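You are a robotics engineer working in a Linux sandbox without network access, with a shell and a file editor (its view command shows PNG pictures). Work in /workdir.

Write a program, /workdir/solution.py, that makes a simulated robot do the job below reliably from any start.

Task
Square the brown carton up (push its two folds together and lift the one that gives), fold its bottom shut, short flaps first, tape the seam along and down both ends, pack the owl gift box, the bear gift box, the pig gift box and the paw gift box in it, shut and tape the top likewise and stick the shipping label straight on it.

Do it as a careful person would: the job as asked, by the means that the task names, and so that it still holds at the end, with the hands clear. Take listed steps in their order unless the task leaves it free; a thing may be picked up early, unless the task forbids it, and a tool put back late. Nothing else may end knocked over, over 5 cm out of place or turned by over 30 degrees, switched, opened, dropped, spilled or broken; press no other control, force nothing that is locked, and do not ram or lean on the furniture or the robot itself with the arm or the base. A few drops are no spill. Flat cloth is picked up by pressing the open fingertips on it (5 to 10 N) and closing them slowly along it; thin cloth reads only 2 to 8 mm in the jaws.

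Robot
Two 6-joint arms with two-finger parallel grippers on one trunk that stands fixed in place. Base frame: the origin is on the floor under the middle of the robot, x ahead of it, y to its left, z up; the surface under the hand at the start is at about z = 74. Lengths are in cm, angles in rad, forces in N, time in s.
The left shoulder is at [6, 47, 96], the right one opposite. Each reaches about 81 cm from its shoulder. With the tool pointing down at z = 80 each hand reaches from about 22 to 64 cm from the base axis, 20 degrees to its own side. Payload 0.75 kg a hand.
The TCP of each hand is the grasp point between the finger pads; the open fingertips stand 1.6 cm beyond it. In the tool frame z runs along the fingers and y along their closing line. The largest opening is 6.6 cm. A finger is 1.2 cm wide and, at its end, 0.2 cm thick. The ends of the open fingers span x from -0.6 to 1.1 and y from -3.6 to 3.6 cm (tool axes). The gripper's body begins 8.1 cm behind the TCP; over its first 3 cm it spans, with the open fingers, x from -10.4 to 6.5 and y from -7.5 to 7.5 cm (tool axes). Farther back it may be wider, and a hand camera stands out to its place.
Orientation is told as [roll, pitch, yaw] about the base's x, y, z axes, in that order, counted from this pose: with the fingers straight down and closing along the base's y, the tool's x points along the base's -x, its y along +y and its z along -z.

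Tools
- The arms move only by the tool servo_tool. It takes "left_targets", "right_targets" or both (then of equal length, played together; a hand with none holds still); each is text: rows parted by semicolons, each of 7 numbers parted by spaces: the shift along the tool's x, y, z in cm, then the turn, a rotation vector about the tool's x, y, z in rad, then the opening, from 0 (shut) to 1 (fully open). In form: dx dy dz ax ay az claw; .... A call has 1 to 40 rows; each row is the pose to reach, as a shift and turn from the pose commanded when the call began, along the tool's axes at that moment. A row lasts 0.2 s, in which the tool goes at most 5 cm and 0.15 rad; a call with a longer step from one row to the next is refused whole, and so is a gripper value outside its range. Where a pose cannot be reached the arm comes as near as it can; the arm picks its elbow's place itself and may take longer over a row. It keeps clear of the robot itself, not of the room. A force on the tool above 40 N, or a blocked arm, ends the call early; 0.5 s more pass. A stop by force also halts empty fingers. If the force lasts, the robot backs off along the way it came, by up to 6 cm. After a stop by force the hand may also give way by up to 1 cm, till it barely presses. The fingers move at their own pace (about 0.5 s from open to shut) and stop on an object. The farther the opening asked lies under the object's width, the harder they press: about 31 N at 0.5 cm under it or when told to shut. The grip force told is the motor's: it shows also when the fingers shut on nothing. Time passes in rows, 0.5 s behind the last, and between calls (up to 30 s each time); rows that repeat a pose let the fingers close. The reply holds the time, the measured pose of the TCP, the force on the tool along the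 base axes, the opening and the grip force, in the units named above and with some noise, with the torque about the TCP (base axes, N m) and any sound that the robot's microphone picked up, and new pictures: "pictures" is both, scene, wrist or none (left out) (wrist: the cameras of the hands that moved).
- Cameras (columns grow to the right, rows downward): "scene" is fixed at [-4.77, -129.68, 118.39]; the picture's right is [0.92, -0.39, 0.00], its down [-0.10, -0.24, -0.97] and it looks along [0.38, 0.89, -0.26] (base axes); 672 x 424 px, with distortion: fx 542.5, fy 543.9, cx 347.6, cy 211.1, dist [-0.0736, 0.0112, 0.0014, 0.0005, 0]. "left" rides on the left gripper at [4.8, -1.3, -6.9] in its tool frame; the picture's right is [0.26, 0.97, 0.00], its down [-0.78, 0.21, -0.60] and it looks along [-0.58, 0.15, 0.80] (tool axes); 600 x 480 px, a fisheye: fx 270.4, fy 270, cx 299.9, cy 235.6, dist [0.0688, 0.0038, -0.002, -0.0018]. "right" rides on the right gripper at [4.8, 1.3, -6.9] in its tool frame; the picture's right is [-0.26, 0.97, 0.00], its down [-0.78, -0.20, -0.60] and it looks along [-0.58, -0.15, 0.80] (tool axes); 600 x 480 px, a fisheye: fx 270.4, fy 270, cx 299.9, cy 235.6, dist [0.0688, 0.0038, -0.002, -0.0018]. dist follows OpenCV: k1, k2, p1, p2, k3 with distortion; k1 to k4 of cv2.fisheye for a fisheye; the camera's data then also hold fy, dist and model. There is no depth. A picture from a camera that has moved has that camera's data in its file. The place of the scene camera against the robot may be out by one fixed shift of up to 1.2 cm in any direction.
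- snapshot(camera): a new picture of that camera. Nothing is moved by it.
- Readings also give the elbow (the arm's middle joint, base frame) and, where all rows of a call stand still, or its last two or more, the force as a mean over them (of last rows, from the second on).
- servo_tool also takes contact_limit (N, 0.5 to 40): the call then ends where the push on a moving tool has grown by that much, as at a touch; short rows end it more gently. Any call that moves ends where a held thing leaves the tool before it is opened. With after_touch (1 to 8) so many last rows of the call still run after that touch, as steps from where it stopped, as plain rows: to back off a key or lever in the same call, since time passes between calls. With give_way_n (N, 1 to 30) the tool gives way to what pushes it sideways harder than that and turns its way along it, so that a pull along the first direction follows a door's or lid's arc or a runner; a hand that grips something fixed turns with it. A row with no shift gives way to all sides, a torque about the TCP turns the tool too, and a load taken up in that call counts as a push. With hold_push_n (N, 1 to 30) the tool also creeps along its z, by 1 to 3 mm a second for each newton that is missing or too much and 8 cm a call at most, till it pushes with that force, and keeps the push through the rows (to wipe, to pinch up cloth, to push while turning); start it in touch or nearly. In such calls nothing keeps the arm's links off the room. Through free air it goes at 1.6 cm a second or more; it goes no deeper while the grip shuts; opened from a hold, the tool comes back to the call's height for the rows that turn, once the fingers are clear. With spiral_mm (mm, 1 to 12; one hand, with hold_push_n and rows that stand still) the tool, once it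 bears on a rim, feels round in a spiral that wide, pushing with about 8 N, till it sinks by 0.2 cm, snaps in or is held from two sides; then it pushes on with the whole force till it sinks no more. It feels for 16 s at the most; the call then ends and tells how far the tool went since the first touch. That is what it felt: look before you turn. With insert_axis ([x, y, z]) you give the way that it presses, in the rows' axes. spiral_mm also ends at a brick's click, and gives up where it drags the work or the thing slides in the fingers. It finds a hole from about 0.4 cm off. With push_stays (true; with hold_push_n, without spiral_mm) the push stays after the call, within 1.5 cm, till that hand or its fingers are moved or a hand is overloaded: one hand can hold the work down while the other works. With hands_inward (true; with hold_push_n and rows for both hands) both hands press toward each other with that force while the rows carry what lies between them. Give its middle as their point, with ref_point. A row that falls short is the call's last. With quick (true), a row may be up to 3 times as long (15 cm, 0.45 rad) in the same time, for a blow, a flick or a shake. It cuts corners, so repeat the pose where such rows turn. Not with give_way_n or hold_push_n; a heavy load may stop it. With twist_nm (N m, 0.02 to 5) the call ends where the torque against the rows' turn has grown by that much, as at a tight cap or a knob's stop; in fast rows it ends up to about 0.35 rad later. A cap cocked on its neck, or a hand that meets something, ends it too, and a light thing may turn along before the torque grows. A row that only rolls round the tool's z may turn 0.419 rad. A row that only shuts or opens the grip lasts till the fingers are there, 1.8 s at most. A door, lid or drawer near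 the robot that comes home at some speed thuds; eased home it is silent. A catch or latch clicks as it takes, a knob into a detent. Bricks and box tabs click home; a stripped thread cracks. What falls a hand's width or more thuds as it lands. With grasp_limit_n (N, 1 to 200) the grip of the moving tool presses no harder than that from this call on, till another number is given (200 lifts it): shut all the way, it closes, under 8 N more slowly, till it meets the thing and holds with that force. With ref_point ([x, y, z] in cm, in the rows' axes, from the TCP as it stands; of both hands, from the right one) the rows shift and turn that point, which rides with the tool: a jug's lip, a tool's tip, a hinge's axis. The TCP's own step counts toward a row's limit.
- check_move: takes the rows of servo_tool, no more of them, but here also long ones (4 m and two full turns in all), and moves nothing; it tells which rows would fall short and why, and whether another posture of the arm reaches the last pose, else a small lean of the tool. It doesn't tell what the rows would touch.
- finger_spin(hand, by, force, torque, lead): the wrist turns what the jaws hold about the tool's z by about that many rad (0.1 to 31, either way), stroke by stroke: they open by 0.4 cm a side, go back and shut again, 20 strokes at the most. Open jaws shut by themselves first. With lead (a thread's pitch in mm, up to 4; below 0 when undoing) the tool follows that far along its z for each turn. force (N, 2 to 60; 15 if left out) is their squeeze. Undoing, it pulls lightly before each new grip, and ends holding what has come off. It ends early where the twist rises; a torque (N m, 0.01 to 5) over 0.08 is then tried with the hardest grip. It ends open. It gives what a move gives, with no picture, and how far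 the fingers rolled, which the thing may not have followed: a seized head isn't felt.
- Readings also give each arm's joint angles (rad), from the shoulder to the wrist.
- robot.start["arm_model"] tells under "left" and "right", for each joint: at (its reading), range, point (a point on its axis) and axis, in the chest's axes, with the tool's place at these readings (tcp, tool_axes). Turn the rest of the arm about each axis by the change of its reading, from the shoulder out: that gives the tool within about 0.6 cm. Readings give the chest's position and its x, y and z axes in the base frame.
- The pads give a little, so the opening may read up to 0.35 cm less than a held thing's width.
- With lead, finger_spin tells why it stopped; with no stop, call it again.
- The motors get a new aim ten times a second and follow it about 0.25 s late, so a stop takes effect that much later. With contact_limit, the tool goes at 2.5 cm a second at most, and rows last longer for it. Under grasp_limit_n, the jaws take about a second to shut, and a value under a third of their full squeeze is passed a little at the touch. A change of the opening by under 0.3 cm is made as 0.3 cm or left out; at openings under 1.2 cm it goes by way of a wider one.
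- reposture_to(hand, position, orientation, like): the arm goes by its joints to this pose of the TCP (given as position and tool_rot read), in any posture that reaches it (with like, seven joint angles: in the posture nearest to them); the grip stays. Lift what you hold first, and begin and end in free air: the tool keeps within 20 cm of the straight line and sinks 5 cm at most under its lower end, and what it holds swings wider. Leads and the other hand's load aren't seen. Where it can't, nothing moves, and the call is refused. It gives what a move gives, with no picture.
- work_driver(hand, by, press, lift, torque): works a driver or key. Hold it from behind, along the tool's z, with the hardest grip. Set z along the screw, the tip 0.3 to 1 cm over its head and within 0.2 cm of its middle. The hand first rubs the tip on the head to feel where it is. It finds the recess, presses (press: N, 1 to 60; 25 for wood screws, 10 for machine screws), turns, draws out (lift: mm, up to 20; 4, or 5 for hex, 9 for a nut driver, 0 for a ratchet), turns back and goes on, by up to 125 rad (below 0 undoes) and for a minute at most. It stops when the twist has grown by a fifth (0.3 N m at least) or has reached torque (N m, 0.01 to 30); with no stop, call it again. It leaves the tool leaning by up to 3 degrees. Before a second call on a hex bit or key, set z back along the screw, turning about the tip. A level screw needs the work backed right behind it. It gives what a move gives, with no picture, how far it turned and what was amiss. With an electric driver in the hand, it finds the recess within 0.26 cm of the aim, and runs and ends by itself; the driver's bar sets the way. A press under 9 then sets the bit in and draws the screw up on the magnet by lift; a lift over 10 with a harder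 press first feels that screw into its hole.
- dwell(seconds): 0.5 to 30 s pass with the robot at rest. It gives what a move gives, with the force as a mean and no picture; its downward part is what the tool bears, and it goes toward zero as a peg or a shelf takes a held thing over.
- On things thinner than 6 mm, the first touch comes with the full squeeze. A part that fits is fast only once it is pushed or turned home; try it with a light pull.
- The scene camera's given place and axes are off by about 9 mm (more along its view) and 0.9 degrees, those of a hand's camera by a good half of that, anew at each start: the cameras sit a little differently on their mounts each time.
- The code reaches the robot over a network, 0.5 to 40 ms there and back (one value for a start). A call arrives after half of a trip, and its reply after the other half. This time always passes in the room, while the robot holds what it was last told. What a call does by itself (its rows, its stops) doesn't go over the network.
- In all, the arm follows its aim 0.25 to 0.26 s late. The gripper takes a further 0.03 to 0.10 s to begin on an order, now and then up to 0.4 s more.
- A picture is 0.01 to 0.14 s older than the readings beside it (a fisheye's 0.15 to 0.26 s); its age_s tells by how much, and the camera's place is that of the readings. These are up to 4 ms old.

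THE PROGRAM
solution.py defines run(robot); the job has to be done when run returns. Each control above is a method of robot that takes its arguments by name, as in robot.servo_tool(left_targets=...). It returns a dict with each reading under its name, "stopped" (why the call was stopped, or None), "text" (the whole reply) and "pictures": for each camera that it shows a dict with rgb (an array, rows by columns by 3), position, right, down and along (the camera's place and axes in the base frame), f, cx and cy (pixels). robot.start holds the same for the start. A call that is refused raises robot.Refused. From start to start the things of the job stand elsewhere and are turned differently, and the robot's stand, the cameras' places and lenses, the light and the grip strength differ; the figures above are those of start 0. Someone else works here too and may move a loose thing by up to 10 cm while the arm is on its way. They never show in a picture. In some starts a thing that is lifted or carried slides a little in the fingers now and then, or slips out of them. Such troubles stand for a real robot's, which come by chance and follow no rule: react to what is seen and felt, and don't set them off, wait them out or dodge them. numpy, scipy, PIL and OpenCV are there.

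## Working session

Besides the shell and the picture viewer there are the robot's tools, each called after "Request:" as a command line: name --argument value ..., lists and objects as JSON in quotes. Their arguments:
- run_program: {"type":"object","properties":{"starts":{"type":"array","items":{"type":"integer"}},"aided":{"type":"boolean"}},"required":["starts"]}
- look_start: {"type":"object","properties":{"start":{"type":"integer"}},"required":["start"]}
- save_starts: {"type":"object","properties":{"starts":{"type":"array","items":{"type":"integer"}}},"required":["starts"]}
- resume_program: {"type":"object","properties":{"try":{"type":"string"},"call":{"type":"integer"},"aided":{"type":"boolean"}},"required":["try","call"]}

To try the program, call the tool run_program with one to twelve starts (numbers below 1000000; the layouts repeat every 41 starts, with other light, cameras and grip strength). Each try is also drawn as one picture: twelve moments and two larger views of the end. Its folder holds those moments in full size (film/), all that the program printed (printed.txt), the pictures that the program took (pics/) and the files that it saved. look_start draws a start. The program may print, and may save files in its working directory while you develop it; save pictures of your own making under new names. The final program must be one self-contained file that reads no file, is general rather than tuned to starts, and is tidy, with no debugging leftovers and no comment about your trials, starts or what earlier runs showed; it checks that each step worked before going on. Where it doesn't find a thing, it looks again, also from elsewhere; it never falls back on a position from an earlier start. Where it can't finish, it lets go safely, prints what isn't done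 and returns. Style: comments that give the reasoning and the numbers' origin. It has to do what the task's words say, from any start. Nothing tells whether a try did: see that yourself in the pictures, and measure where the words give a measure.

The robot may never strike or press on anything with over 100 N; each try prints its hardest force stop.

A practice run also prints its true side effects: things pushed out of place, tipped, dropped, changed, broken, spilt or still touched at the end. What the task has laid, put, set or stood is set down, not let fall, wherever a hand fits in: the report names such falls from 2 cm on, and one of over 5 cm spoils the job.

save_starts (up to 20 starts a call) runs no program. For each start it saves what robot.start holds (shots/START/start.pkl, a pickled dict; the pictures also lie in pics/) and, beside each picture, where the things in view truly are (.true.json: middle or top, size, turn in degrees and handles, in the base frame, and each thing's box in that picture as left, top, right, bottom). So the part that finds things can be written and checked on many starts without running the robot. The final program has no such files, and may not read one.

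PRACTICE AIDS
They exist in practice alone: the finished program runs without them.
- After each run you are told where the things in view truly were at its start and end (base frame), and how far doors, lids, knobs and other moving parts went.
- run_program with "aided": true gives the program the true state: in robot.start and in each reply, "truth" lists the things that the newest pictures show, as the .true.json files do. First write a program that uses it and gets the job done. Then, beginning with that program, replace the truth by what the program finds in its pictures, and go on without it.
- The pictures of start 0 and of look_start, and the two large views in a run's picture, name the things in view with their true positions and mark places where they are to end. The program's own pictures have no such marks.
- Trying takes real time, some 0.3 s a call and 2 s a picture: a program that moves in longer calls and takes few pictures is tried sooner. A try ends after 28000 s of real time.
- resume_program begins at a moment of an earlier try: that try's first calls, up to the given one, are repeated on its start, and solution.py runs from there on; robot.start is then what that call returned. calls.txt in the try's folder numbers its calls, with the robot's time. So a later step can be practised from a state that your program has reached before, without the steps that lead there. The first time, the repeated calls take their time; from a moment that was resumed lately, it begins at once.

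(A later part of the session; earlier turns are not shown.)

Request:
resume_program --try "146_start238" --call 280 --aided true

```text
start 238: the program ran to its end; ended at 684 s after 55 calls; force stops 0; side effects: none; picture: runs/152_start238/film.png
truly, at the start (base frame, cm): brown carton middle [44.2, -8.0, 74.2], turned -87.0 degrees; owl gift box middle [47.0, 10.3, 76.1], turned -109.0 degrees; brown carton inside top [39.8, -8.2, 82.3], turned -87.0 degrees; bear gift box middle [46.0, 27.2, 75.6], turned -94.0 degrees; pig gift box middle [33.8, 32.4, 75.7], turned -167.0 degrees; paw gift box middle [35.0, 10.5, 75.4], turned -122.0 degrees; shipping label middle [56.9, 24.3, 81.5], turned -97.0 degrees; brown carton left bottom flap middle [35.4, -5.4, 74.8], turned to 0.0 degrees (shut 90.0, open 0.0); brown carton front bottom flap middle [35.1, -8.4, 74.2], turned to 0.0 degrees (shut 90.0, open 0.0); brown carton left wall middle [44.1, -5.0, 74.8], turned to 2.0 degrees (shut 90.0, open 0.0); brown carton back bottom flap middle [35.9, -24.4, 75.1], turned to 0.0 degrees (shut 90.0, open 0.0); brown carton back wall middle [45.0, -24.0, 75.1], turned to 178.0 degrees (shut 90.0, open 0.0); brown carton right bottom flap middle [36.4, -27.4, 74.5], turned to -0.0 degrees (shut 90.0, open 0.0); brown carton left top flap middle [52.8, -4.6, 74.8], turned to 0.0 degrees (shut 90.0, open 0.0); brown carton front top flap middle [53.4, -7.6, 74.2], turned to 0.0 degrees (shut 90.0, open 0.0); brown carton back top flap middle [54.1, -23.5, 75.1], turned to 0.0 degrees (shut 90.0, open 0.0)
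truly, at the end (base frame, cm): brown carton middle [47.5, 0.1, 87.1], turned 165.0 degrees; owl gift box middle [47.8, 41.7, 76.1], turned -100.0 degrees; brown carton inside top [45.3, -7.8, 91.6], turned 165.0 degrees; bear gift box middle [47.9, 29.9, 75.6], turned -80.0 degrees; pig gift box middle [33.8, 32.4, 75.7], turned -167.0 degrees; paw gift box middle [59.5, 39.5, 75.4], turned -179.0 degrees; shipping label middle [56.9, 24.3, 81.5], turned -97.0 degrees; brown carton right bottom flap middle [30.8, -2.3, 95.9], turned to 0.9 degrees (shut 90.0, open 0.0); brown carton front bottom flap middle [47.5, 0.2, 96.3], turned to -1.1 degrees (shut 90.0, open 0.0); brown carton back bottom flap middle [35.4, -10.9, 96.3], turned to -1.4 degrees (shut 90.0, open 0.0); brown carton right wall middle [30.7, -2.3, 87.1], turned to 56.8 degrees (shut 90.0, open 0.0); brown carton left bottom flap middle [52.2, -8.4, 95.9], turned to 0.7 degrees (shut 90.0, open 0.0); brown carton back wall middle [35.4, -10.8, 87.1], turned to 123.2 degrees (shut 90.0, open 0.0); brown carton right top flap middle [30.7, -2.3, 78.4], turned to 0.0 degrees (shut 90.0, open 0.0); brown carton left wall middle [52.2, -8.4, 87.1], turned to 56.8 degrees (shut 90.0, open 0.0); brown carton back top flap middle [35.4, -10.9, 78.0], turned to -0.5 degrees (shut 90.0, open 0.0)
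truly, parts that move: brown carton left bottom flap turns from 90 (shut) to 0 (open) degrees: 0 at the start, 0 to 1.9 on the way, 0.7 at the end; brown carton front bottom flap turns from 90 (shut) to 0 (open) degrees: 0 at the start, -1.3 to 1.1 on the way, -1.1 at the end; brown carton left wall turns from 90 (shut) to 0 (open) degrees: 2 at the start, 2 to 135 on the way, 56.8 at the end; brown carton back bottom flap turns from 90 (shut) to 0 (open) degrees: 0 at the start, -6.4 to 0 on the way, -1.4 at the end; brown carton back wall turns from 90 (shut) to 0 (open) degrees: 178 at the start, 45 to 178 on the way, 123.2 at the end; brown carton right bottom flap turns from 90 (shut) to 0 (open) degrees: -0 at the start, -0 to 2.6 on the way, 0.9 at the end; brown carton left top flap turns from 90 (shut) to 0 (open) degrees: 0 at the start, -1.4 to 0 on the way, -1.2 at the end; brown carton front top flap turns from 90 (shut) to 0 (open) degrees: 0 at the start, 0 to 3 on the way, 0.1 at the end
```

```bash
cd /workdir; cat runs/152_start238/out.txt
```

```text
  578 == 5 fold the short bottom flaps
  580 #0 BAD carton ls 0.63 err [ 0.2 -0.9 -0.   0.7] [24 -1 -1  1  1] true [ 40.2  -3.6  92.1 120.3] [-24   1   1  -1  -1]
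  588 #1 BAD carton ls 0.65 err [ 0.2 -0.9 -0.   0.7] [24 -1 -1  1  1] true [ 40.2  -3.6  92.1 120.3] [-24   1   1  -1  -1]
  597 #2 BAD carton ls 0.73 err [-0.3  2.4  0.1 -0.6] [23 -2  8  0 -2] true [ 40.2  -3.6  92.1 120.3] [-24   1   1  -1  -1]
  616 #3 BAD carton lrs 0.59 err [-0.3  2.4  0.1 -0.6] [23 -2  8  0 -2] true [ 40.2  -3.6  92.1 120.3] [-24   1   1  -1  -1]
  631 #4 BAD carton ls 0.83 err [ 0.9 -0.4  0.2 -1.1] [  1 -15   0   0   2] true [ 40.2  -3.6  92.1 120.3] [-24   1   1  -1  -1]
  631 
  647 #5 see carton lrs 0.81 err [ 0.2  0.4  0.2 -0.4] [ 0 -1 -1  0 -1] true [ 40.2  -3.6  92.1 120.3] [-24   1   1  -1  -1]
  647 bend/l 1.5 finger-0x16x18@11 lean=42 tilt=-15 roll=0 bend/r 1.5 finger-0x16x18@11 lean=42 tilt=-15 roll=-180
  656  r6 [ 40.2  -3.6 120.3] [-24   1   1  -1  -1] [16.  -0.7  6.2] m [ 9.9 -0.2  6.4] [-15.6  -0.3   6. ] m [-10.    0.    6.2]
  658  r9 [ 40.2  -3.6 120.3] [-24   1   1  -1  -1] [13.9 -0.4  6.1] m [7.8 0.  6.3] [-13.2  -0.3   5.6] m [-7.5  0.1  5.8]
  659  r12 [ 40.6  -3.2 124.8] [-24   2   2  -1  -1] [11.6 -1.1  6.1] m [ 5.6 -0.6  6.3] [-10.7   1.    5.6] m [-5.   0.6  5.8]
  660  r15 [ 40.4  -2.8 153. ] [-40   2   2  -1  -1] [ 7.9 -5.   5.8] m [ 3.1 -2.1  6. ] [-7.   5.1  5.4] m [-1.8  1.6  5.6]
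  661  r18 [ 40.6  -3.2 160.3] [-49   3   2  -1  -2] [ 6.1 -5.3  4.8] m [ 1.5 -1.5  5. ] [-4.9  4.6  5. ] m [-0.5  0.8  5.2]
  662  r21 [ 39.8  -3.3 163.8] [-57   2   2  -1  -2] [ 4.4 -4.9  3.4] m [ 0.7 -0.5  3.6] [-4.4  3.9  3.4] m [0.4 0.2 3.6]
  663  r24 [ 40.   -3.6 165.2] [-59   2   2  -1  -1] [ 4.2 -4.6  1.7] m [0.4 0.1 1.8] [-4.2  3.6  1.6] m [ 0.3 -0.   1.8]
  664  r27 [ 40.1  -3.5 166. ] [-59   2   2  -1  -1] [ 4.2 -4.6  0. ] m [0.4 0.1 0.2] [-4.3  3.7 -0.1] m [ 0.1 -0.1  0.1]
  665  r30 [ 40.2  -3.7 166. ] [-60   1   1  -1  -1] [ 4.5 -4.8 -0.4] m [ 0.5  0.1 -0.2] [-4.6  3.9 -0.7] m [-0.3  0.2 -0.5]
  684 #6 see carton ls 0.98 err [ 0.4 -0.3  0.4 -0.7] [ 2  0 -2  1  0] true [ 41.4  -5.4  92.1 164.2] [-33   1   1  -1  -1]
  684 SystemError('enough') < go:2966 fold_short:3014
  684 real 604 s, 30 calls, 26 pictures
```

```bash
cd /workdir && cp -r p p_bak21 && wc -l p/*.py && awk 'length > 120' p/*.py | head && grep -n "def " p/80_job.py
```

```text
   148 p/10_geometry.py
   119 p/20_arm.py
   385 p/30_things.py
   268 p/40_rig.py
   143 p/50_view.py
   116 p/55_fit.py
   337 p/60_eyes.py
   628 p/70_plans.py
   623 p/80_job.py
  2767 total
18:    def __init__(self, robot):
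30:    def carton(self):
34:    def carton(self, carton):
37:    def reach(self, name, plans, *claws, alone=True):
55:    def approach(self, name, planner, *claws, alone=True):
63:    def carry(self, side, name, put_down):
68:    def see_load(self, side, *cameras):
74:    def release(self, side, claw, thing=None):
80:    def lower(self, side):
90:    def lay_out(self):
107:    def in_the_way(self, name):
113:    def make_room(self):
123:    def take_gift(self, name, side, carton=None):
137:    def park_gift(self, side):
150:    def drag(self, chooser, down=DRAG):
154:        def stroke(side, path, *_):
173:    def touch_table(self, side, pose):
181:    def raise_walls(self):
201:        def spoke(angle):
204:        def pushes(angle, less=0, deeper=0):
211:        def squeeze_along(angles, less=0, stay=0):
220:        def too_low(way_back, why):
246:    def see_walls(self):
255:    def square_up(self):
263:    def stand_up(self):
265:        def goal(side):
268:        def planner(tube):
282:    def pinch(self, side):
290:    def slide(self, side, goal, leaving=None):
303:    def lead_to(self, goal, within=1.5):
312:    def bend(self, pair, angle, seconds, rest):
331:    def splay(self, pair, rest):
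335:    def fold_short(self):
348:    def fold_long(self):
354:    def right_gun(self):
369:    def take_gun(self):
381:    def put_gun_back(self, first_grip, side):
391:    def return_gun(self):
397:    def taping_spot(self, within=2.0):
403:    def tape(self):
420:        def way(keys):
423:        def roll(keys, speed=3):
459:    def turn_over(self):
462:        def plans(carton):
484:    def open_top(self):
489:    def pack(self, name):
513:    def take_label(self):
526:    def lay_label(self):
546:    def pat_label(self):
562:    def steps(self):
563:        def closing(end):
576:    def let_go(self):
599:    def attempt(self, title, step):
616:def run(robot):
```

```bash
cd /workdir && sed -n 1,520p p/80_job.py
```

```text
# ==== The job =====================================================================================

GIFT_SQUEEZE = 10  # holds a gift box, and doesn't dent it
DRAG = -9 * Z  # more than the joints' friction can take away
PAT = -6 * Z  # sticks the label, and hardly bends the flap under it
HOLD_DOWN = -18 * Z  # flattens both long flaps, and keeps the carton from sliding under the gun
SKIM = at(z=0.25)  # leaning fingertips jam if they are pushed along while they touch the table
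FLAP_LOOK = LEFT, 38, 60  # from this far and at this slope, both long flaps are wholly in view


# What a hand holds, how wide the fingers stand on it, and how it is put down safely.
Held = namedtuple('Held', 'name thing width put_down')


class Job:
    def __init__(self, robot):
        self.scene = Scene()
        self.things, self.rig = self.scene.things, Rig(robot, self.scene)
        self.eyes = Eyes(self.rig)
        self.folding = self.taping = self.packing = self.packer = self.needed = self.gun_home = None
        self.higher = 0.06  # the fingertips come to rest that much too low
        self.risings = ()  # how far the walls may have risen
        self.complaints = ''  # what has gone wrong so far
        self.unsure = ()  # flaps that may stand anyhow if the step breaks off
        self.held, self.troubles = {}, (Trouble, robot.Refused)

    @property
    def carton(self):
        return self.things['carton']

    @carton.setter
    def carton(self, carton):
        self.things['carton'] = carton

    def reach(self, name, plans, *claws, alone=True):
        """Takes the hands to the starts of their plans and looks again from there, since a thing
        may be moved while they are on their way. Returns the plans, put right by that look, or
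        none if it was."""
        before, sides = self.things[name].pose, [plan.side for plan in plans]
        if least_room(plans) < -1.5:
            if alone:  # it may have been seen wrongly
                self.eyes.find(name, sides[0])
            raise Trouble(f'there is no room for the hands at the {name}')
        self.rig.rest(*(side for side in SIDES if alone and side not in sides))
        for plan, claw in sorted(zip(plans, claws), key=lambda pair: self.rig.rests(pair[0].side)):
            self.rig.travel(plan.side, plan.path[0], claw)
        if not self.eyes.glance(name, *sides, 'scene'):
            self.eyes.find(name, sides[0])
        elif near(before, self.things[name].pose, 1.5, 6):
            return [plan._replace(path=self.things[name].pose @ inv(before) @ plan.path) for plan in plans]
        return []

    def approach(self, name, planner, *claws, alone=True):
        """Plans and reaches until the thing is found where it was planned for."""
        for _ in range(3):
            plans = planner(self.things[name])
            if plans := self.reach(name, [plans] if isinstance(plans, Plan) else plans, *claws, alone=alone):
                return plans
        raise Trouble(f'the {name} is not where it seemed to be')

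    def carry(self, side, name, put_down):
        hand, thing = self.rig.hands[side], self.things.pop(name)
        hand.hold(thing, inv(thing.pose) @ hand.now)
        self.held[side] = Held(name, thing, hand.width, partial(put_down, side))

    def see_load(self, side, *cameras):
        name, thing, width, _ = self.held[side]
        grip = self.eyes.grip_on(side, name, thing, side, *cameras)
        expect(self.rig.hands[side].width > width / 2, f'the {name} has slipped out')
        return grip

    def release(self, side, claw, thing=None):
        hand, held = self.rig.hands[side], self.held.pop(side)
        self.things[held.name] = thing or held.thing.but(pose=hand.now @ inv(hand.load.grip))
        hand.load = Load()
        self.rig.grip(side, claw)

    def lower(self, side):
        """Sets the load down on the table under the hand."""
        hand = self.rig.hands[side]
        bulk = moved(hand.now, hand.load.bulk)
        self.rig.move({side: [at(z=TABLE - (bulk[:, 2] - 0.6 * bulk[:, 3]).min()) @ hand.now]}, 5)
        self.release(side, 0.6)
        self.rig.back_off(side)

    # ---- Making room

    def lay_out(self):
        """Chooses where each step is done as if the gift boxes weren't there."""
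        self.eyes.survey()
        clear = self.scene.without(*GIFT_SIZES)
        self.taping, plans = choose_taping_spot(clear)
        self.folding, folding = choose_folding_spot(clear, self.taping)
        squaring, opening = choose_squaring_spot(clear, self.carton, self.folding)
        for self.packer in SIDES:  # the left hand is nearer to the boxes, the right one to the carton
            self.packing, packing = choose_packing_spot(clear, self.taping, self.packer)
            if least_room(packing[:len(GIFT_SIZES)]) > 0.3:
                break
        cartons = (self.taping, self.folding, self.packing.but(pose=self.packing.pose @ at(2)), self.packing,
                   Flat(squaring.pose @ at(0, 7)))
        bulk = np.vstack([plan.swept.reshape(-1, 5) for plan in plans + folding + opening + packing]
                         + [moved(carton.pose, carton.bulk) for carton in cartons])
        self.needed = bulk[bulk[:, 2] - bulk[:, 3] < TABLE + 7]

    def in_the_way(self, name):
        gift = self.things[name]
        later = self.scene.without(carton=self.packing)
        return (gap_between(moved(gift.pose, gift.bulk), self.needed) < 2
                or plan_take_gift(later, name, self.packer).cost > 1.5)

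    def make_room(self):
        """A box that the packing hand can't take is first passed to it by the other one."""
        ways = list(itertools.product(SLOTS, SIDES))
        while ways := [way for way in ways if self.in_the_way(way[0])]:
            name, side = min(ways, key=lambda way: (
                plan_take_gift(self.scene, *way).cost + 3 * (way[1] != self.packer)))
            self.take_gift(name, side)
            self.park_gift(side)
            ways = [way for way in ways if way not in ((name, side), (name, OTHER[self.packer]))]

    def take_gift(self, name, side, carton=None):
        rig, hand = self.rig, self.rig.hands[side]
        plan, = self.approach(name, lambda _: plan_take_gift(self.scene, name, side, carton), 1.0)
        before = self.things[name].pose
        rig.glide({side: plan.path[1:2]})
        expect(self.eyes.glance(name, side) and near(before, self.things[name].pose, 1.5, 10),
               f'the {name} box is not under the hand')
        goal = self.things[name].pose @ inv(before) @ plan.path[2]
        rig.move({side: [goal @ at(z=-4), goal]}, 4, contact_limit=12)
        expect(hand.miss[2] < self.things[name].half[2] - 0.5, f'a finger met the {name} box')
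        expect(4.3 < rig.grip(side, 0, GIFT_SQUEEZE) < 5.9, f'the {name} box is not in the fingers')
        self.carry(side, name, self.park_gift)
        rig.move({side: plan_lift(self.scene, hand).path})

    def park_gift(self, side):
        rig, gift = self.rig, self.held[side].thing
        scene = self.scene.without(later=self.packing) if side == self.packer else self.scene
        plan = plan_park_gift(scene, gift, side, rig.hands[side].load.grip, self.needed, self.packer)
        spot = plan.path[-1] @ inv(rig.hands[side].load.grip)
        rig.travel(side, plan.path[0])
        grip = self.see_load(side)
        rig.move({side: at(z=vec(2, -0.2)) @ spot @ grip}, 5)
        self.release(side, 1.0, gift.but(pose=spot))
        rig.glide({side: [spot @ grip @ at(z=-8)]})

    # ---- Squaring up

    def drag(self, chooser, down=DRAG):
        """The carton doesn't follow exactly, so its goal is chosen anew after each stroke."""
        rig = self.rig

        def stroke(side, path, *_):
            sunk = rig.press(side, path[1], down) @ inv(path[1])
            ways = np.gradient(place(path[1:-1]), axis=0)
            pulls = [down + 0.4 * norm(down) * way / max(norm(way), 1.3) for way in ways]  # the table's friction
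            return side, [*map(Push, sunk @ path[1:-1], pulls), Push(sunk @ path[-2], down), *path[-2:]]

        for _ in range(6):
            goal = chooser()
            strokes, squared = plan_drag(self.scene, self.carton, goal), isinstance(goal, Carton)
            if not strokes:
                return
            if plans := self.reach('carton', strokes[0], *[float(squared)] * 2):
                rig.move(dict(itertools.starmap(stroke, reversed(plans))), 5)
                self.carton = self.carton.but(pose=plans[0].path[-1] @ inv(plans[0].path[0]) @ self.carton.pose)
                if squared:
                    self.eyes.find('carton', RIGHT, 30, 80)
                else:
                    self.see_walls()

    def touch_table(self, side, pose):
        """How much higher than thought the fingertips meet the table, starting from this pose."""
        self.rig.glide({side: [at(z=1.5) @ pose]}, 5)
        expect(self.rig.move({side: [at(z=-2.5) @ pose]}, 2, contact_limit=5), 'the table is not felt')
        touch = self.rig.hands[side].now
        self.rig.move({side: [SKIM @ touch]})
        return touch[2, 3] - pose[2, 3]

    def raise_walls(self):
        """The left fingertips stand on the table as a stop. The right ones push the other fold
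        toward them and lift it, then lead it round, pressing toward its crease to stay on it.

        The push opens the carton only if it meets the fold within about 0.15 cm of its middle. The
        way in which a try fails tells whether the next must be higher, lower or gentler. A fold that
        has risen already can't be met so exactly, and is caught between half open fingers.
        """
        rig, fork = self.rig, isinstance(self.carton, Carton)
        left, right = self.approach('carton', lambda carton: plan_square(self.scene, *flattened(carton)),
                                    0, 0.45 * fork)
        flat, risen = flattened(self.carton)
        turn, hardest = flat.pose[:3, :3], hardest_squeeze(flat) - 1.5 * self.complaints.count('blocked')
        stop, clear = at(z=self.touch_table(LEFT, left.path[1])) @ left.path[2:4]
        raised_by = at(*turn @ (0, 2, 0.5)) if fork else at(z=self.touch_table(RIGHT, right.path[1]) + self.higher)
        beside, fold = raised_by @ right.path[2:4]
        for _ in range(2):  # each time trims the hand to the height
            rig.glide({RIGHT: [at(z=1) @ beside, beside, blend(beside, fold, 0.4)]}, 4)
        rig.move({LEFT: [SKIM @ stop, Push(stop, -8 * Z)], RIGHT: [fold]}, 3)

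        def spoke(angle):
            return turn @ (0, cos(angle), -sin(angle))

        def pushes(angle, less=0, deeper=0):
            squeeze = np.interp(angle, (10, 30, 80, 110, OVERBEND), (hardest, 9, 7, 7, 3)) - less
            diagonal = WIDTH * spoke(angle) + LENGTH * spoke(0)
            force = squeeze * diagonal / norm(diagonal) + np.interp(angle, (10, 80), (0, 8)) * spoke(angle)
            return (Push(stop, -0.5 * squeeze * spoke(0) - 8 * Z),
                    Push(at(*2 * WIDTH * spoke(risen) - (2 * WIDTH - deeper) * spoke(angle)) @ fold, force))

        def squeeze_along(angles, less=0, stay=0):
            """Tells how far apart the folds are then."""
            angles = np.maximum(angles, risen)
            rig.move(dict(zip(SIDES, zip(*(pushes(angle, less) for angle in angles)))), 3, stay)
            if rig.right.miss @ spoke(angles[-1]) > 1.8:
                self.higher -= 0.15
                raise Trouble('the fingertips slipped over the fold')
            return apart(rig.left.now, rig.right.now)[0]

        def too_low(way_back, why):
            self.higher += 0.15
            squeeze_along(way_back, 3)
            raise Trouble(why)

        self.risings = 8, 22, 40, 60, 80
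        # At 30 degrees the folds are 1.3 cm nearer to each other, unless the carton only tilts.
        shut = squeeze_along((risen, 5), stay=8) - 0.6
        if squeeze_along((14, 22, 30)) > shut and not fork:
            too_low((22, 14, 7, risen), 'the carton does not open')
        squeeze_along(range(40, 81, 10))
        self.carton = raised(Flat(flat.pose @ at(0, 1)), 90)
        # Without its stop the carton slides off unless it is pinned down. The right hand has come
        # from below, so its joints' friction may bear all its push until it has turned back by 0.3 cm.
        pin, *arc = (pushes(angle, deeper=rig.right.miss @ spoke(80) + back)[1]
                     for angle, back in np.linspace((80, 0.3), (OVERBEND, 0), 6))
        rig.move({RIGHT: [pin]}, 1, stay=3)
        if rig.right.miss @ spoke(80) > 0.3:
            too_low(range(70, 20, -10), 'the fingertips slide down the wall')
        rig.move({LEFT: [stop, clear, *left.path[4:]]})
        rig.move({RIGHT: arc}, 4)
        rig.wait(15)
        rig.move({RIGHT: [Push(pose, force * share) for share, (_, (pose, force)) in
                          zip((0.6, 0.4, 0.3, 0.2, 0), map(pushes, (125, 115, 105, 95, 85)))]}, 3)
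        rig.glide({RIGHT: [at(*turn @ (0, -4, 4)) @ rig.right.aim]})

    def see_walls(self):
        """How far the short walls have risen."""
        flat, _ = flattened(self.carton)
        shapes = [flat, *(raised(flat, angle) for angle in self.risings)]
        flat, risen = flattened(self.eyes.find('carton', RIGHT, 30, 60, shapes))
        if risen < 5:
            self.carton = flat
        return risen

    def square_up(self):
        for enough in (83, 83, 78, 78):  # folding the flaps draws the last few degrees straight
            if self.see_walls() > enough:
                return
            self.drag(lambda: choose_squaring_spot(self.scene, self.carton, self.folding)[0])
            self.raise_walls()
        raise Trouble('the carton does not stay square')

    def stand_up(self):
        """If the carton has slid out of the right hand's reach, the left one does it."""
        def goal(side):
            return self.carton.put_at(self.packing if self.carton.floored or side == LEFT else self.folding)

        def planner(tube):
            left, right = (plan_stand(self.scene, tube, goal(side), side) for side in SIDES)
            return right if right.room > min(left.room, 0.2) else left

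        if self.carton.upright:
            return
        (side, path, *_), = self.approach('carton', planner, 0.9)
        rig, standing = self.rig, goal(side)
        rig.move({side: path[1:2]}, 5)
        self.pinch(side)
        rig.move({side: path[2:-1]})
        self.release(side, 0.6, standing)
        rig.glide({side: path[-1:]})

    def pinch(self, side):
        if not 0.1 < self.rig.grip(side, 0) < 0.7:
            self.rig.grip(side, 0.6)
            raise Trouble('the flap is not in the fingers')
        self.carry(side, 'carton', self.lower)

    # ---- Folding

    def slide(self, side, goal, leaving=None):
        """`leaving` is the way out for the other hand, if that is still at the carton."""
        rig, beside = self.rig, self.rig.hands[OTHER[side]].bulk() if leaving else NOTHING
        plan, = self.approach('carton', lambda carton: plan_slide(self.scene, carton, goal, side, beside),
                              0.6, alone=not leaving)
        rig.move({side: plan.path[1:2]}, 6)
        self.pinch(side)
        if leaving:
            rig.glide(leaving)
        rig.move({side: plan.path[2:-1]}, 6)
        self.release(side, 0.6)
        rig.glide({side: plan.path[-1:]})

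    def lead_to(self, goal, within=1.5):
        for _ in range(4):
            carton = self.eyes.find('carton', LEFT)
            goal = carton.put_at(goal)
            if near(carton.pose, goal.pose, within, 3.3 * within):
                return
            self.slide(RIGHT, goal)
        raise Trouble('the carton does not get to its place')

    def bend(self, pair, angle, seconds, rest):
        """Holds a pair of flaps at an angle until their creases have set, to come to `rest`. A flap
        takes about 4 N."""
        plans = self.approach('carton', lambda carton: plan_bend(self.scene, carton, pair, angle), 0, 0)
        ways = {}
        for plan in plans:
            steps = np.diff(place(plan.path), axis=0)
            pushes = np.clip(1.35 * np.arange(-1, len(steps) - 1), 0, 4) / np.maximum(norm(steps), 0.1)
            ways[plan.side] = list(map(Push, plan.path[1:], steps * pushes[:, None]))
        self.unsure = pair
        self.rig.move(ways, 5)
        expect(all(norm(hand.miss) < 2 for hand in self.rig.hands.values()), 'a flap is jammed')
        self.rig.wait(seconds)
        self.rig.glide({plan.side: plan.path[::-1] for plan in plans})
        self.carton = self.carton.with_flaps(pair, rest)
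        self.eyes.find('carton', *FLAP_LOOK)
        self.unsure = ()
        return self.carton.flaps[list(pair)].mean()

    def splay(self, pair, rest):
        if self.carton.flaps[list(pair)].max() > rest / 2:
            self.bend(pair, SPLAY[rest], 10, rest)

    def fold_short(self):
        """The long flaps jam on short ones that stand more than about 6 degrees open, so these are
        overbent, for which the long ones must make way. Without a floor the carton would shear under
        the first, level part of that push, which is therefore done while they still keep it square."""
        self.lead_to(self.folding)
        if not self.carton.floored and self.carton.flaps[list(SHORT)].min() < 30:
            self.bend(SHORT, 90, 5, 58)
        self.splay(LONG, EASED)
        for more in (0, 6, 12):
            if self.bend(SHORT, SHORT_FOLD + more, 25, 90) > 85:
                return
        raise Trouble('the short flaps spring open')

    def fold_long(self):
        self.lead_to(self.taping)
        expect(self.bend(LONG, LONG_FOLD, 20, 53) > 42, 'the long flaps spring open')

    # ---- Taping

    def right_gun(self):
        """A gun that has slipped out may lie anyhow."""
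        rig = self.rig
        for _ in range(6):
            gun = self.eyes.find('gun', RIGHT, 32, 70, self.things['gun'].fallen())
            if gun.upright and plan_take_gun(self.scene, gun).room > 0:
                return
            plan, = self.approach('gun', lambda gun: plan_right_gun(self.scene, gun, self.gun_home), 0.9)
            rig.move({RIGHT: plan.path[1:2]}, 6)
            if rig.grip(RIGHT, 0) > 1.4:
                rig.move({RIGHT: plan.path[2:-1]}, 6)
            rig.grip(RIGHT, 1.0)
            self.things['gun'] = Gun(rig.right.now @ inv(plan.path[1]) @ self.things['gun'].pose).fallen()[0]
            rig.glide({RIGHT: [rig.right.aim @ inv(plan.path[-2]) @ plan.path[-1]]})

    def take_gun(self):
        rig = self.rig
        if self.gun_home:
            self.right_gun()
        expect(self.eyes.find('gun', RIGHT, 24, 80).upright, 'the gun does not lie on its proper side')
        plan, = self.approach('gun', partial(plan_take_gun, self.scene), 0.8)
        rig.move({RIGHT: plan.path[1:]}, 6)
        expect(1.4 < rig.grip(RIGHT, 0) < 2.6, 'the handle is not in the fingers')
        self.gun_home = self.gun_home or self.things['gun']
        self.carry(RIGHT, 'gun', partial(self.put_gun_back, inv(self.things['gun'].pose) @ rig.right.now))
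        rig.move({RIGHT: [at(z=8) @ rig.right.aim]})

    def put_gun_back(self, first_grip, side):
        rig, hand = self.rig, self.rig.hands[side]
        rig.travel(side, plan_put_gun(self.gun_home, first_grip, hand.load.grip)[1][0])
        spot, path = plan_put_gun(self.gun_home, first_grip, self.see_load(side, 'scene'))
        rig.travel(side, path[0])
        rig.move({side: path[1:]}, 6)
        self.release(side, 0.8, Gun(spot))
        self.gun_home = None
        rig.glide({side: [at(z=13) @ hand.aim]})

    def return_gun(self):
        if self.gun_home and RIGHT not in self.held:
            self.take_gun()
        if self.gun_home:
            self.held[RIGHT].put_down()

    def taping_spot(self, within=2.0):
        """Where the carton stands, if the gun still gets round it there."""
        spot = self.carton.put_at(self.taping)
        close = near(self.carton.pose, spot.pose, within, 3.3 * within)
        return self.carton if close or least_room(taping_plans(self.scene, self.carton)) > 0 else spot

    def tape(self):
        rig = self.rig
        if self.carton.flaps[list(LONG)].min() < 30:
            self.fold_long()
        self.drag(self.taping_spot, HOLD_DOWN)
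        self.take_gun()
        holds = plan_hold(self.scene, self.carton)
        rig.travel(LEFT, holds[0].path[0], 1.0)
        expect(self.eyes.glance('carton', LEFT, 'scene'), 'the carton is not seen')
        expect(self.taping_spot(3) is self.carton, 'the carton has been moved')
        holds = plan_hold(self.scene, self.carton)
        rig.move({LEFT: holds[0].path[:1]})
        rig.press(LEFT, holds[0].path[1], HOLD_DOWN, 1.2)
        self.carton, self.unsure = self.carton.with_flaps(range(4), 90), LONG
        self.eyes.glance('carton', LEFT, 'scene')
        frame = self.carton.pose @ at(0, (0, 0.6, -0.6)[self.complaints.count('not stuck') % 3])

        def way(keys):
            return within_reach(frame @ gun_at(*keys.T[:3]), rig.right.load.grip)

        def roll(keys, speed=3):
            """The left hand pushes back, so that the carton doesn't slide."""
            along = np.outer(keys[:, 3], frame[:3, 0])
            rig.move({LEFT: [Push(rig.left.aim, HOLD_DOWN - 0.6 * force) for force in along],
                      RIGHT: list(map(Push, way(keys), along + keys[:, 4:] * Z))}, speed)

        self.see_load(RIGHT, 'scene')
        rig.travel(RIGHT, way(TAPE_START)[0])
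        grip = self.see_load(RIGHT, 'scene')
        roll(TAPE_START, 4)
        roll(TAPE_UP[:2], 1)  # slowly, until the tape has taken hold
        roll(TAPE_UP[2:-1])
        expect(rig.right.miss[2] > -1.3, 'the roller has not got onto the top')
        # The gun has swivelled under the push, and tape sticks only within 1.5 cm of the seam.
        frame = frame @ at(0, -np.clip(self.eyes.roller_aside(Gun(rig.right.now @ inv(grip))), -1, 1))
        roll(TAPE_UP[-1:])
        rig.move({LEFT: [rig.left.aim, at(z=5) @ rig.left.aim]})
        rig.left.claw = 0
        rig.move({LEFT: holds[1].path[:1]})
        rig.press(LEFT, holds[1].path[1], HOLD_DOWN)
        roll(TAPE_ON)
        rig.heard = ''
        for key in TAPE_CUT:
            if 'snap' not in rig.heard:
                roll(key[None], 4)
        roll(TAPE_OFF, 8)
        rig.glide({LEFT: [rig.left.aim, holds[1].path[0]]})
        rig.rest(LEFT)
        self.unsure = ()
        self.attempt('put the gun back', self.return_gun)
        stuck = (self.eyes.sees_tape(RIGHT, -1) + self.eyes.sees_tape(LEFT, 1)) / 2
        self.unsure = () if stuck > 0.6 else LONG
        expect(stuck == 1, 'the tape has not stuck all along')

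    # ---- Turning over and packing

    def turn_over(self):
        """A long flap that the carton stands on locks the short ones if it leans in by only 2
        degrees. So the left hand sways the carton on them while the right finger creeps in."""
        def plans(carton):
            return plan_steady(self.scene, carton), plan_turn_over(self.scene, carton, self.packing)

        rig = self.rig
        if self.carton.floored:  # it slipped out on the way
            return self.stand_up()
        if least_room(plans(self.carton)) < -1:
            self.drag(self.taping_spot)
        left, right = self.approach('carton', plans, 0, 0.45)
        along, across = self.carton.pose[:3, :2].T
        pinned = rig.press(LEFT, left.path[1], -12 * Z)
        rig.glide({RIGHT: right.path[1:2]})
        rig.move({LEFT: [Push(at(*y * across) @ pinned, -12 * Z) for y in (0, *(-0.6, 0.6) * 6, 0)],
                  RIGHT: [*blend(*right.path[1:3], np.linspace(0.15, 0.7, 13)), Push(right.path[2], 5 * along)]}, 1.3)
        self.pinch(RIGHT)
        rig.move({RIGHT: right.path[2:3], LEFT: [pinned, left.path[0]]})
        rig.rest(LEFT)
        rig.move({RIGHT: right.path[3:-2]})
        self.release(RIGHT, 0.45, self.packing.with_flaps(SHORT + LONG, 0))
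        # The inner finger is wedged between two flaps by now, and would take the carton along.
        self.slide(LEFT, self.packing, leaving={RIGHT: right.path[-2:]})

    def open_top(self):
        self.lead_to(self.packing)
        for pair in (LONG, SHORT):
            self.splay(pair, SPLAYED[pair[0]])

    def pack(self, name):
        rig, side, hand = self.rig, self.packer, self.rig.hands[self.packer]
        self.lead_to(self.packing, 3)
        self.take_gift(name, side, self.carton)
        for _ in range(2):
            rig.travel(side, plan_pack(self.scene, self.carton, name, side, hand.load.grip).path[0])
            self.see_load(side)
            # The box hides much of the carton, so this look only tells whether that was moved.
            before = self.carton
            if self.eyes.glance('carton', side, 'scene') and near(before.pose, self.carton.pose, 1.2, 5):
                self.carton = before
        plan = plan_pack(self.scene, self.carton, name, side, hand.load.grip)
        expect(plan.room > -0.5, f'the hand does not get into the carton with the {name} box')
        rig.move({side: [*plan.path[:-1], at(z=-0.2) @ plan.path[-1]]}, 5)
        goal = self.carton.pose @ at(*slot(name)) @ rz(plan.choice.turn)
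        self.release(side, min((hand.width + 1) / JAW, 1), self.held[side].thing.but(pose=goal))
        rig.glide({side: plan.path[-2::-1]}, 6)
        if not self.eyes.glance(name, side):
            self.eyes.find(name, side, 24, 85)
        expect(apart(self.things[name].pose, goal)[0] < 1.5, f'the {name} box is not in its place')
        del self.things[name]

    # ---- The label

    def take_label(self):
        """It is too thin to be felt in the fingers, so a look at the feeder has to tell."""
        rig = self.rig
        self.eyes.find('feeder', LEFT, 20)
        self.drag(lambda: choose_labelling_spot(self.scene, self.carton)[0])
        plan, = self.approach('feeder', partial(plan_take_label, self.scene), 0.5)
        rig.glide({LEFT: plan.path[1:2]}, 6)
        rig.move({LEFT: plan.path[2:3]}, 3)
```

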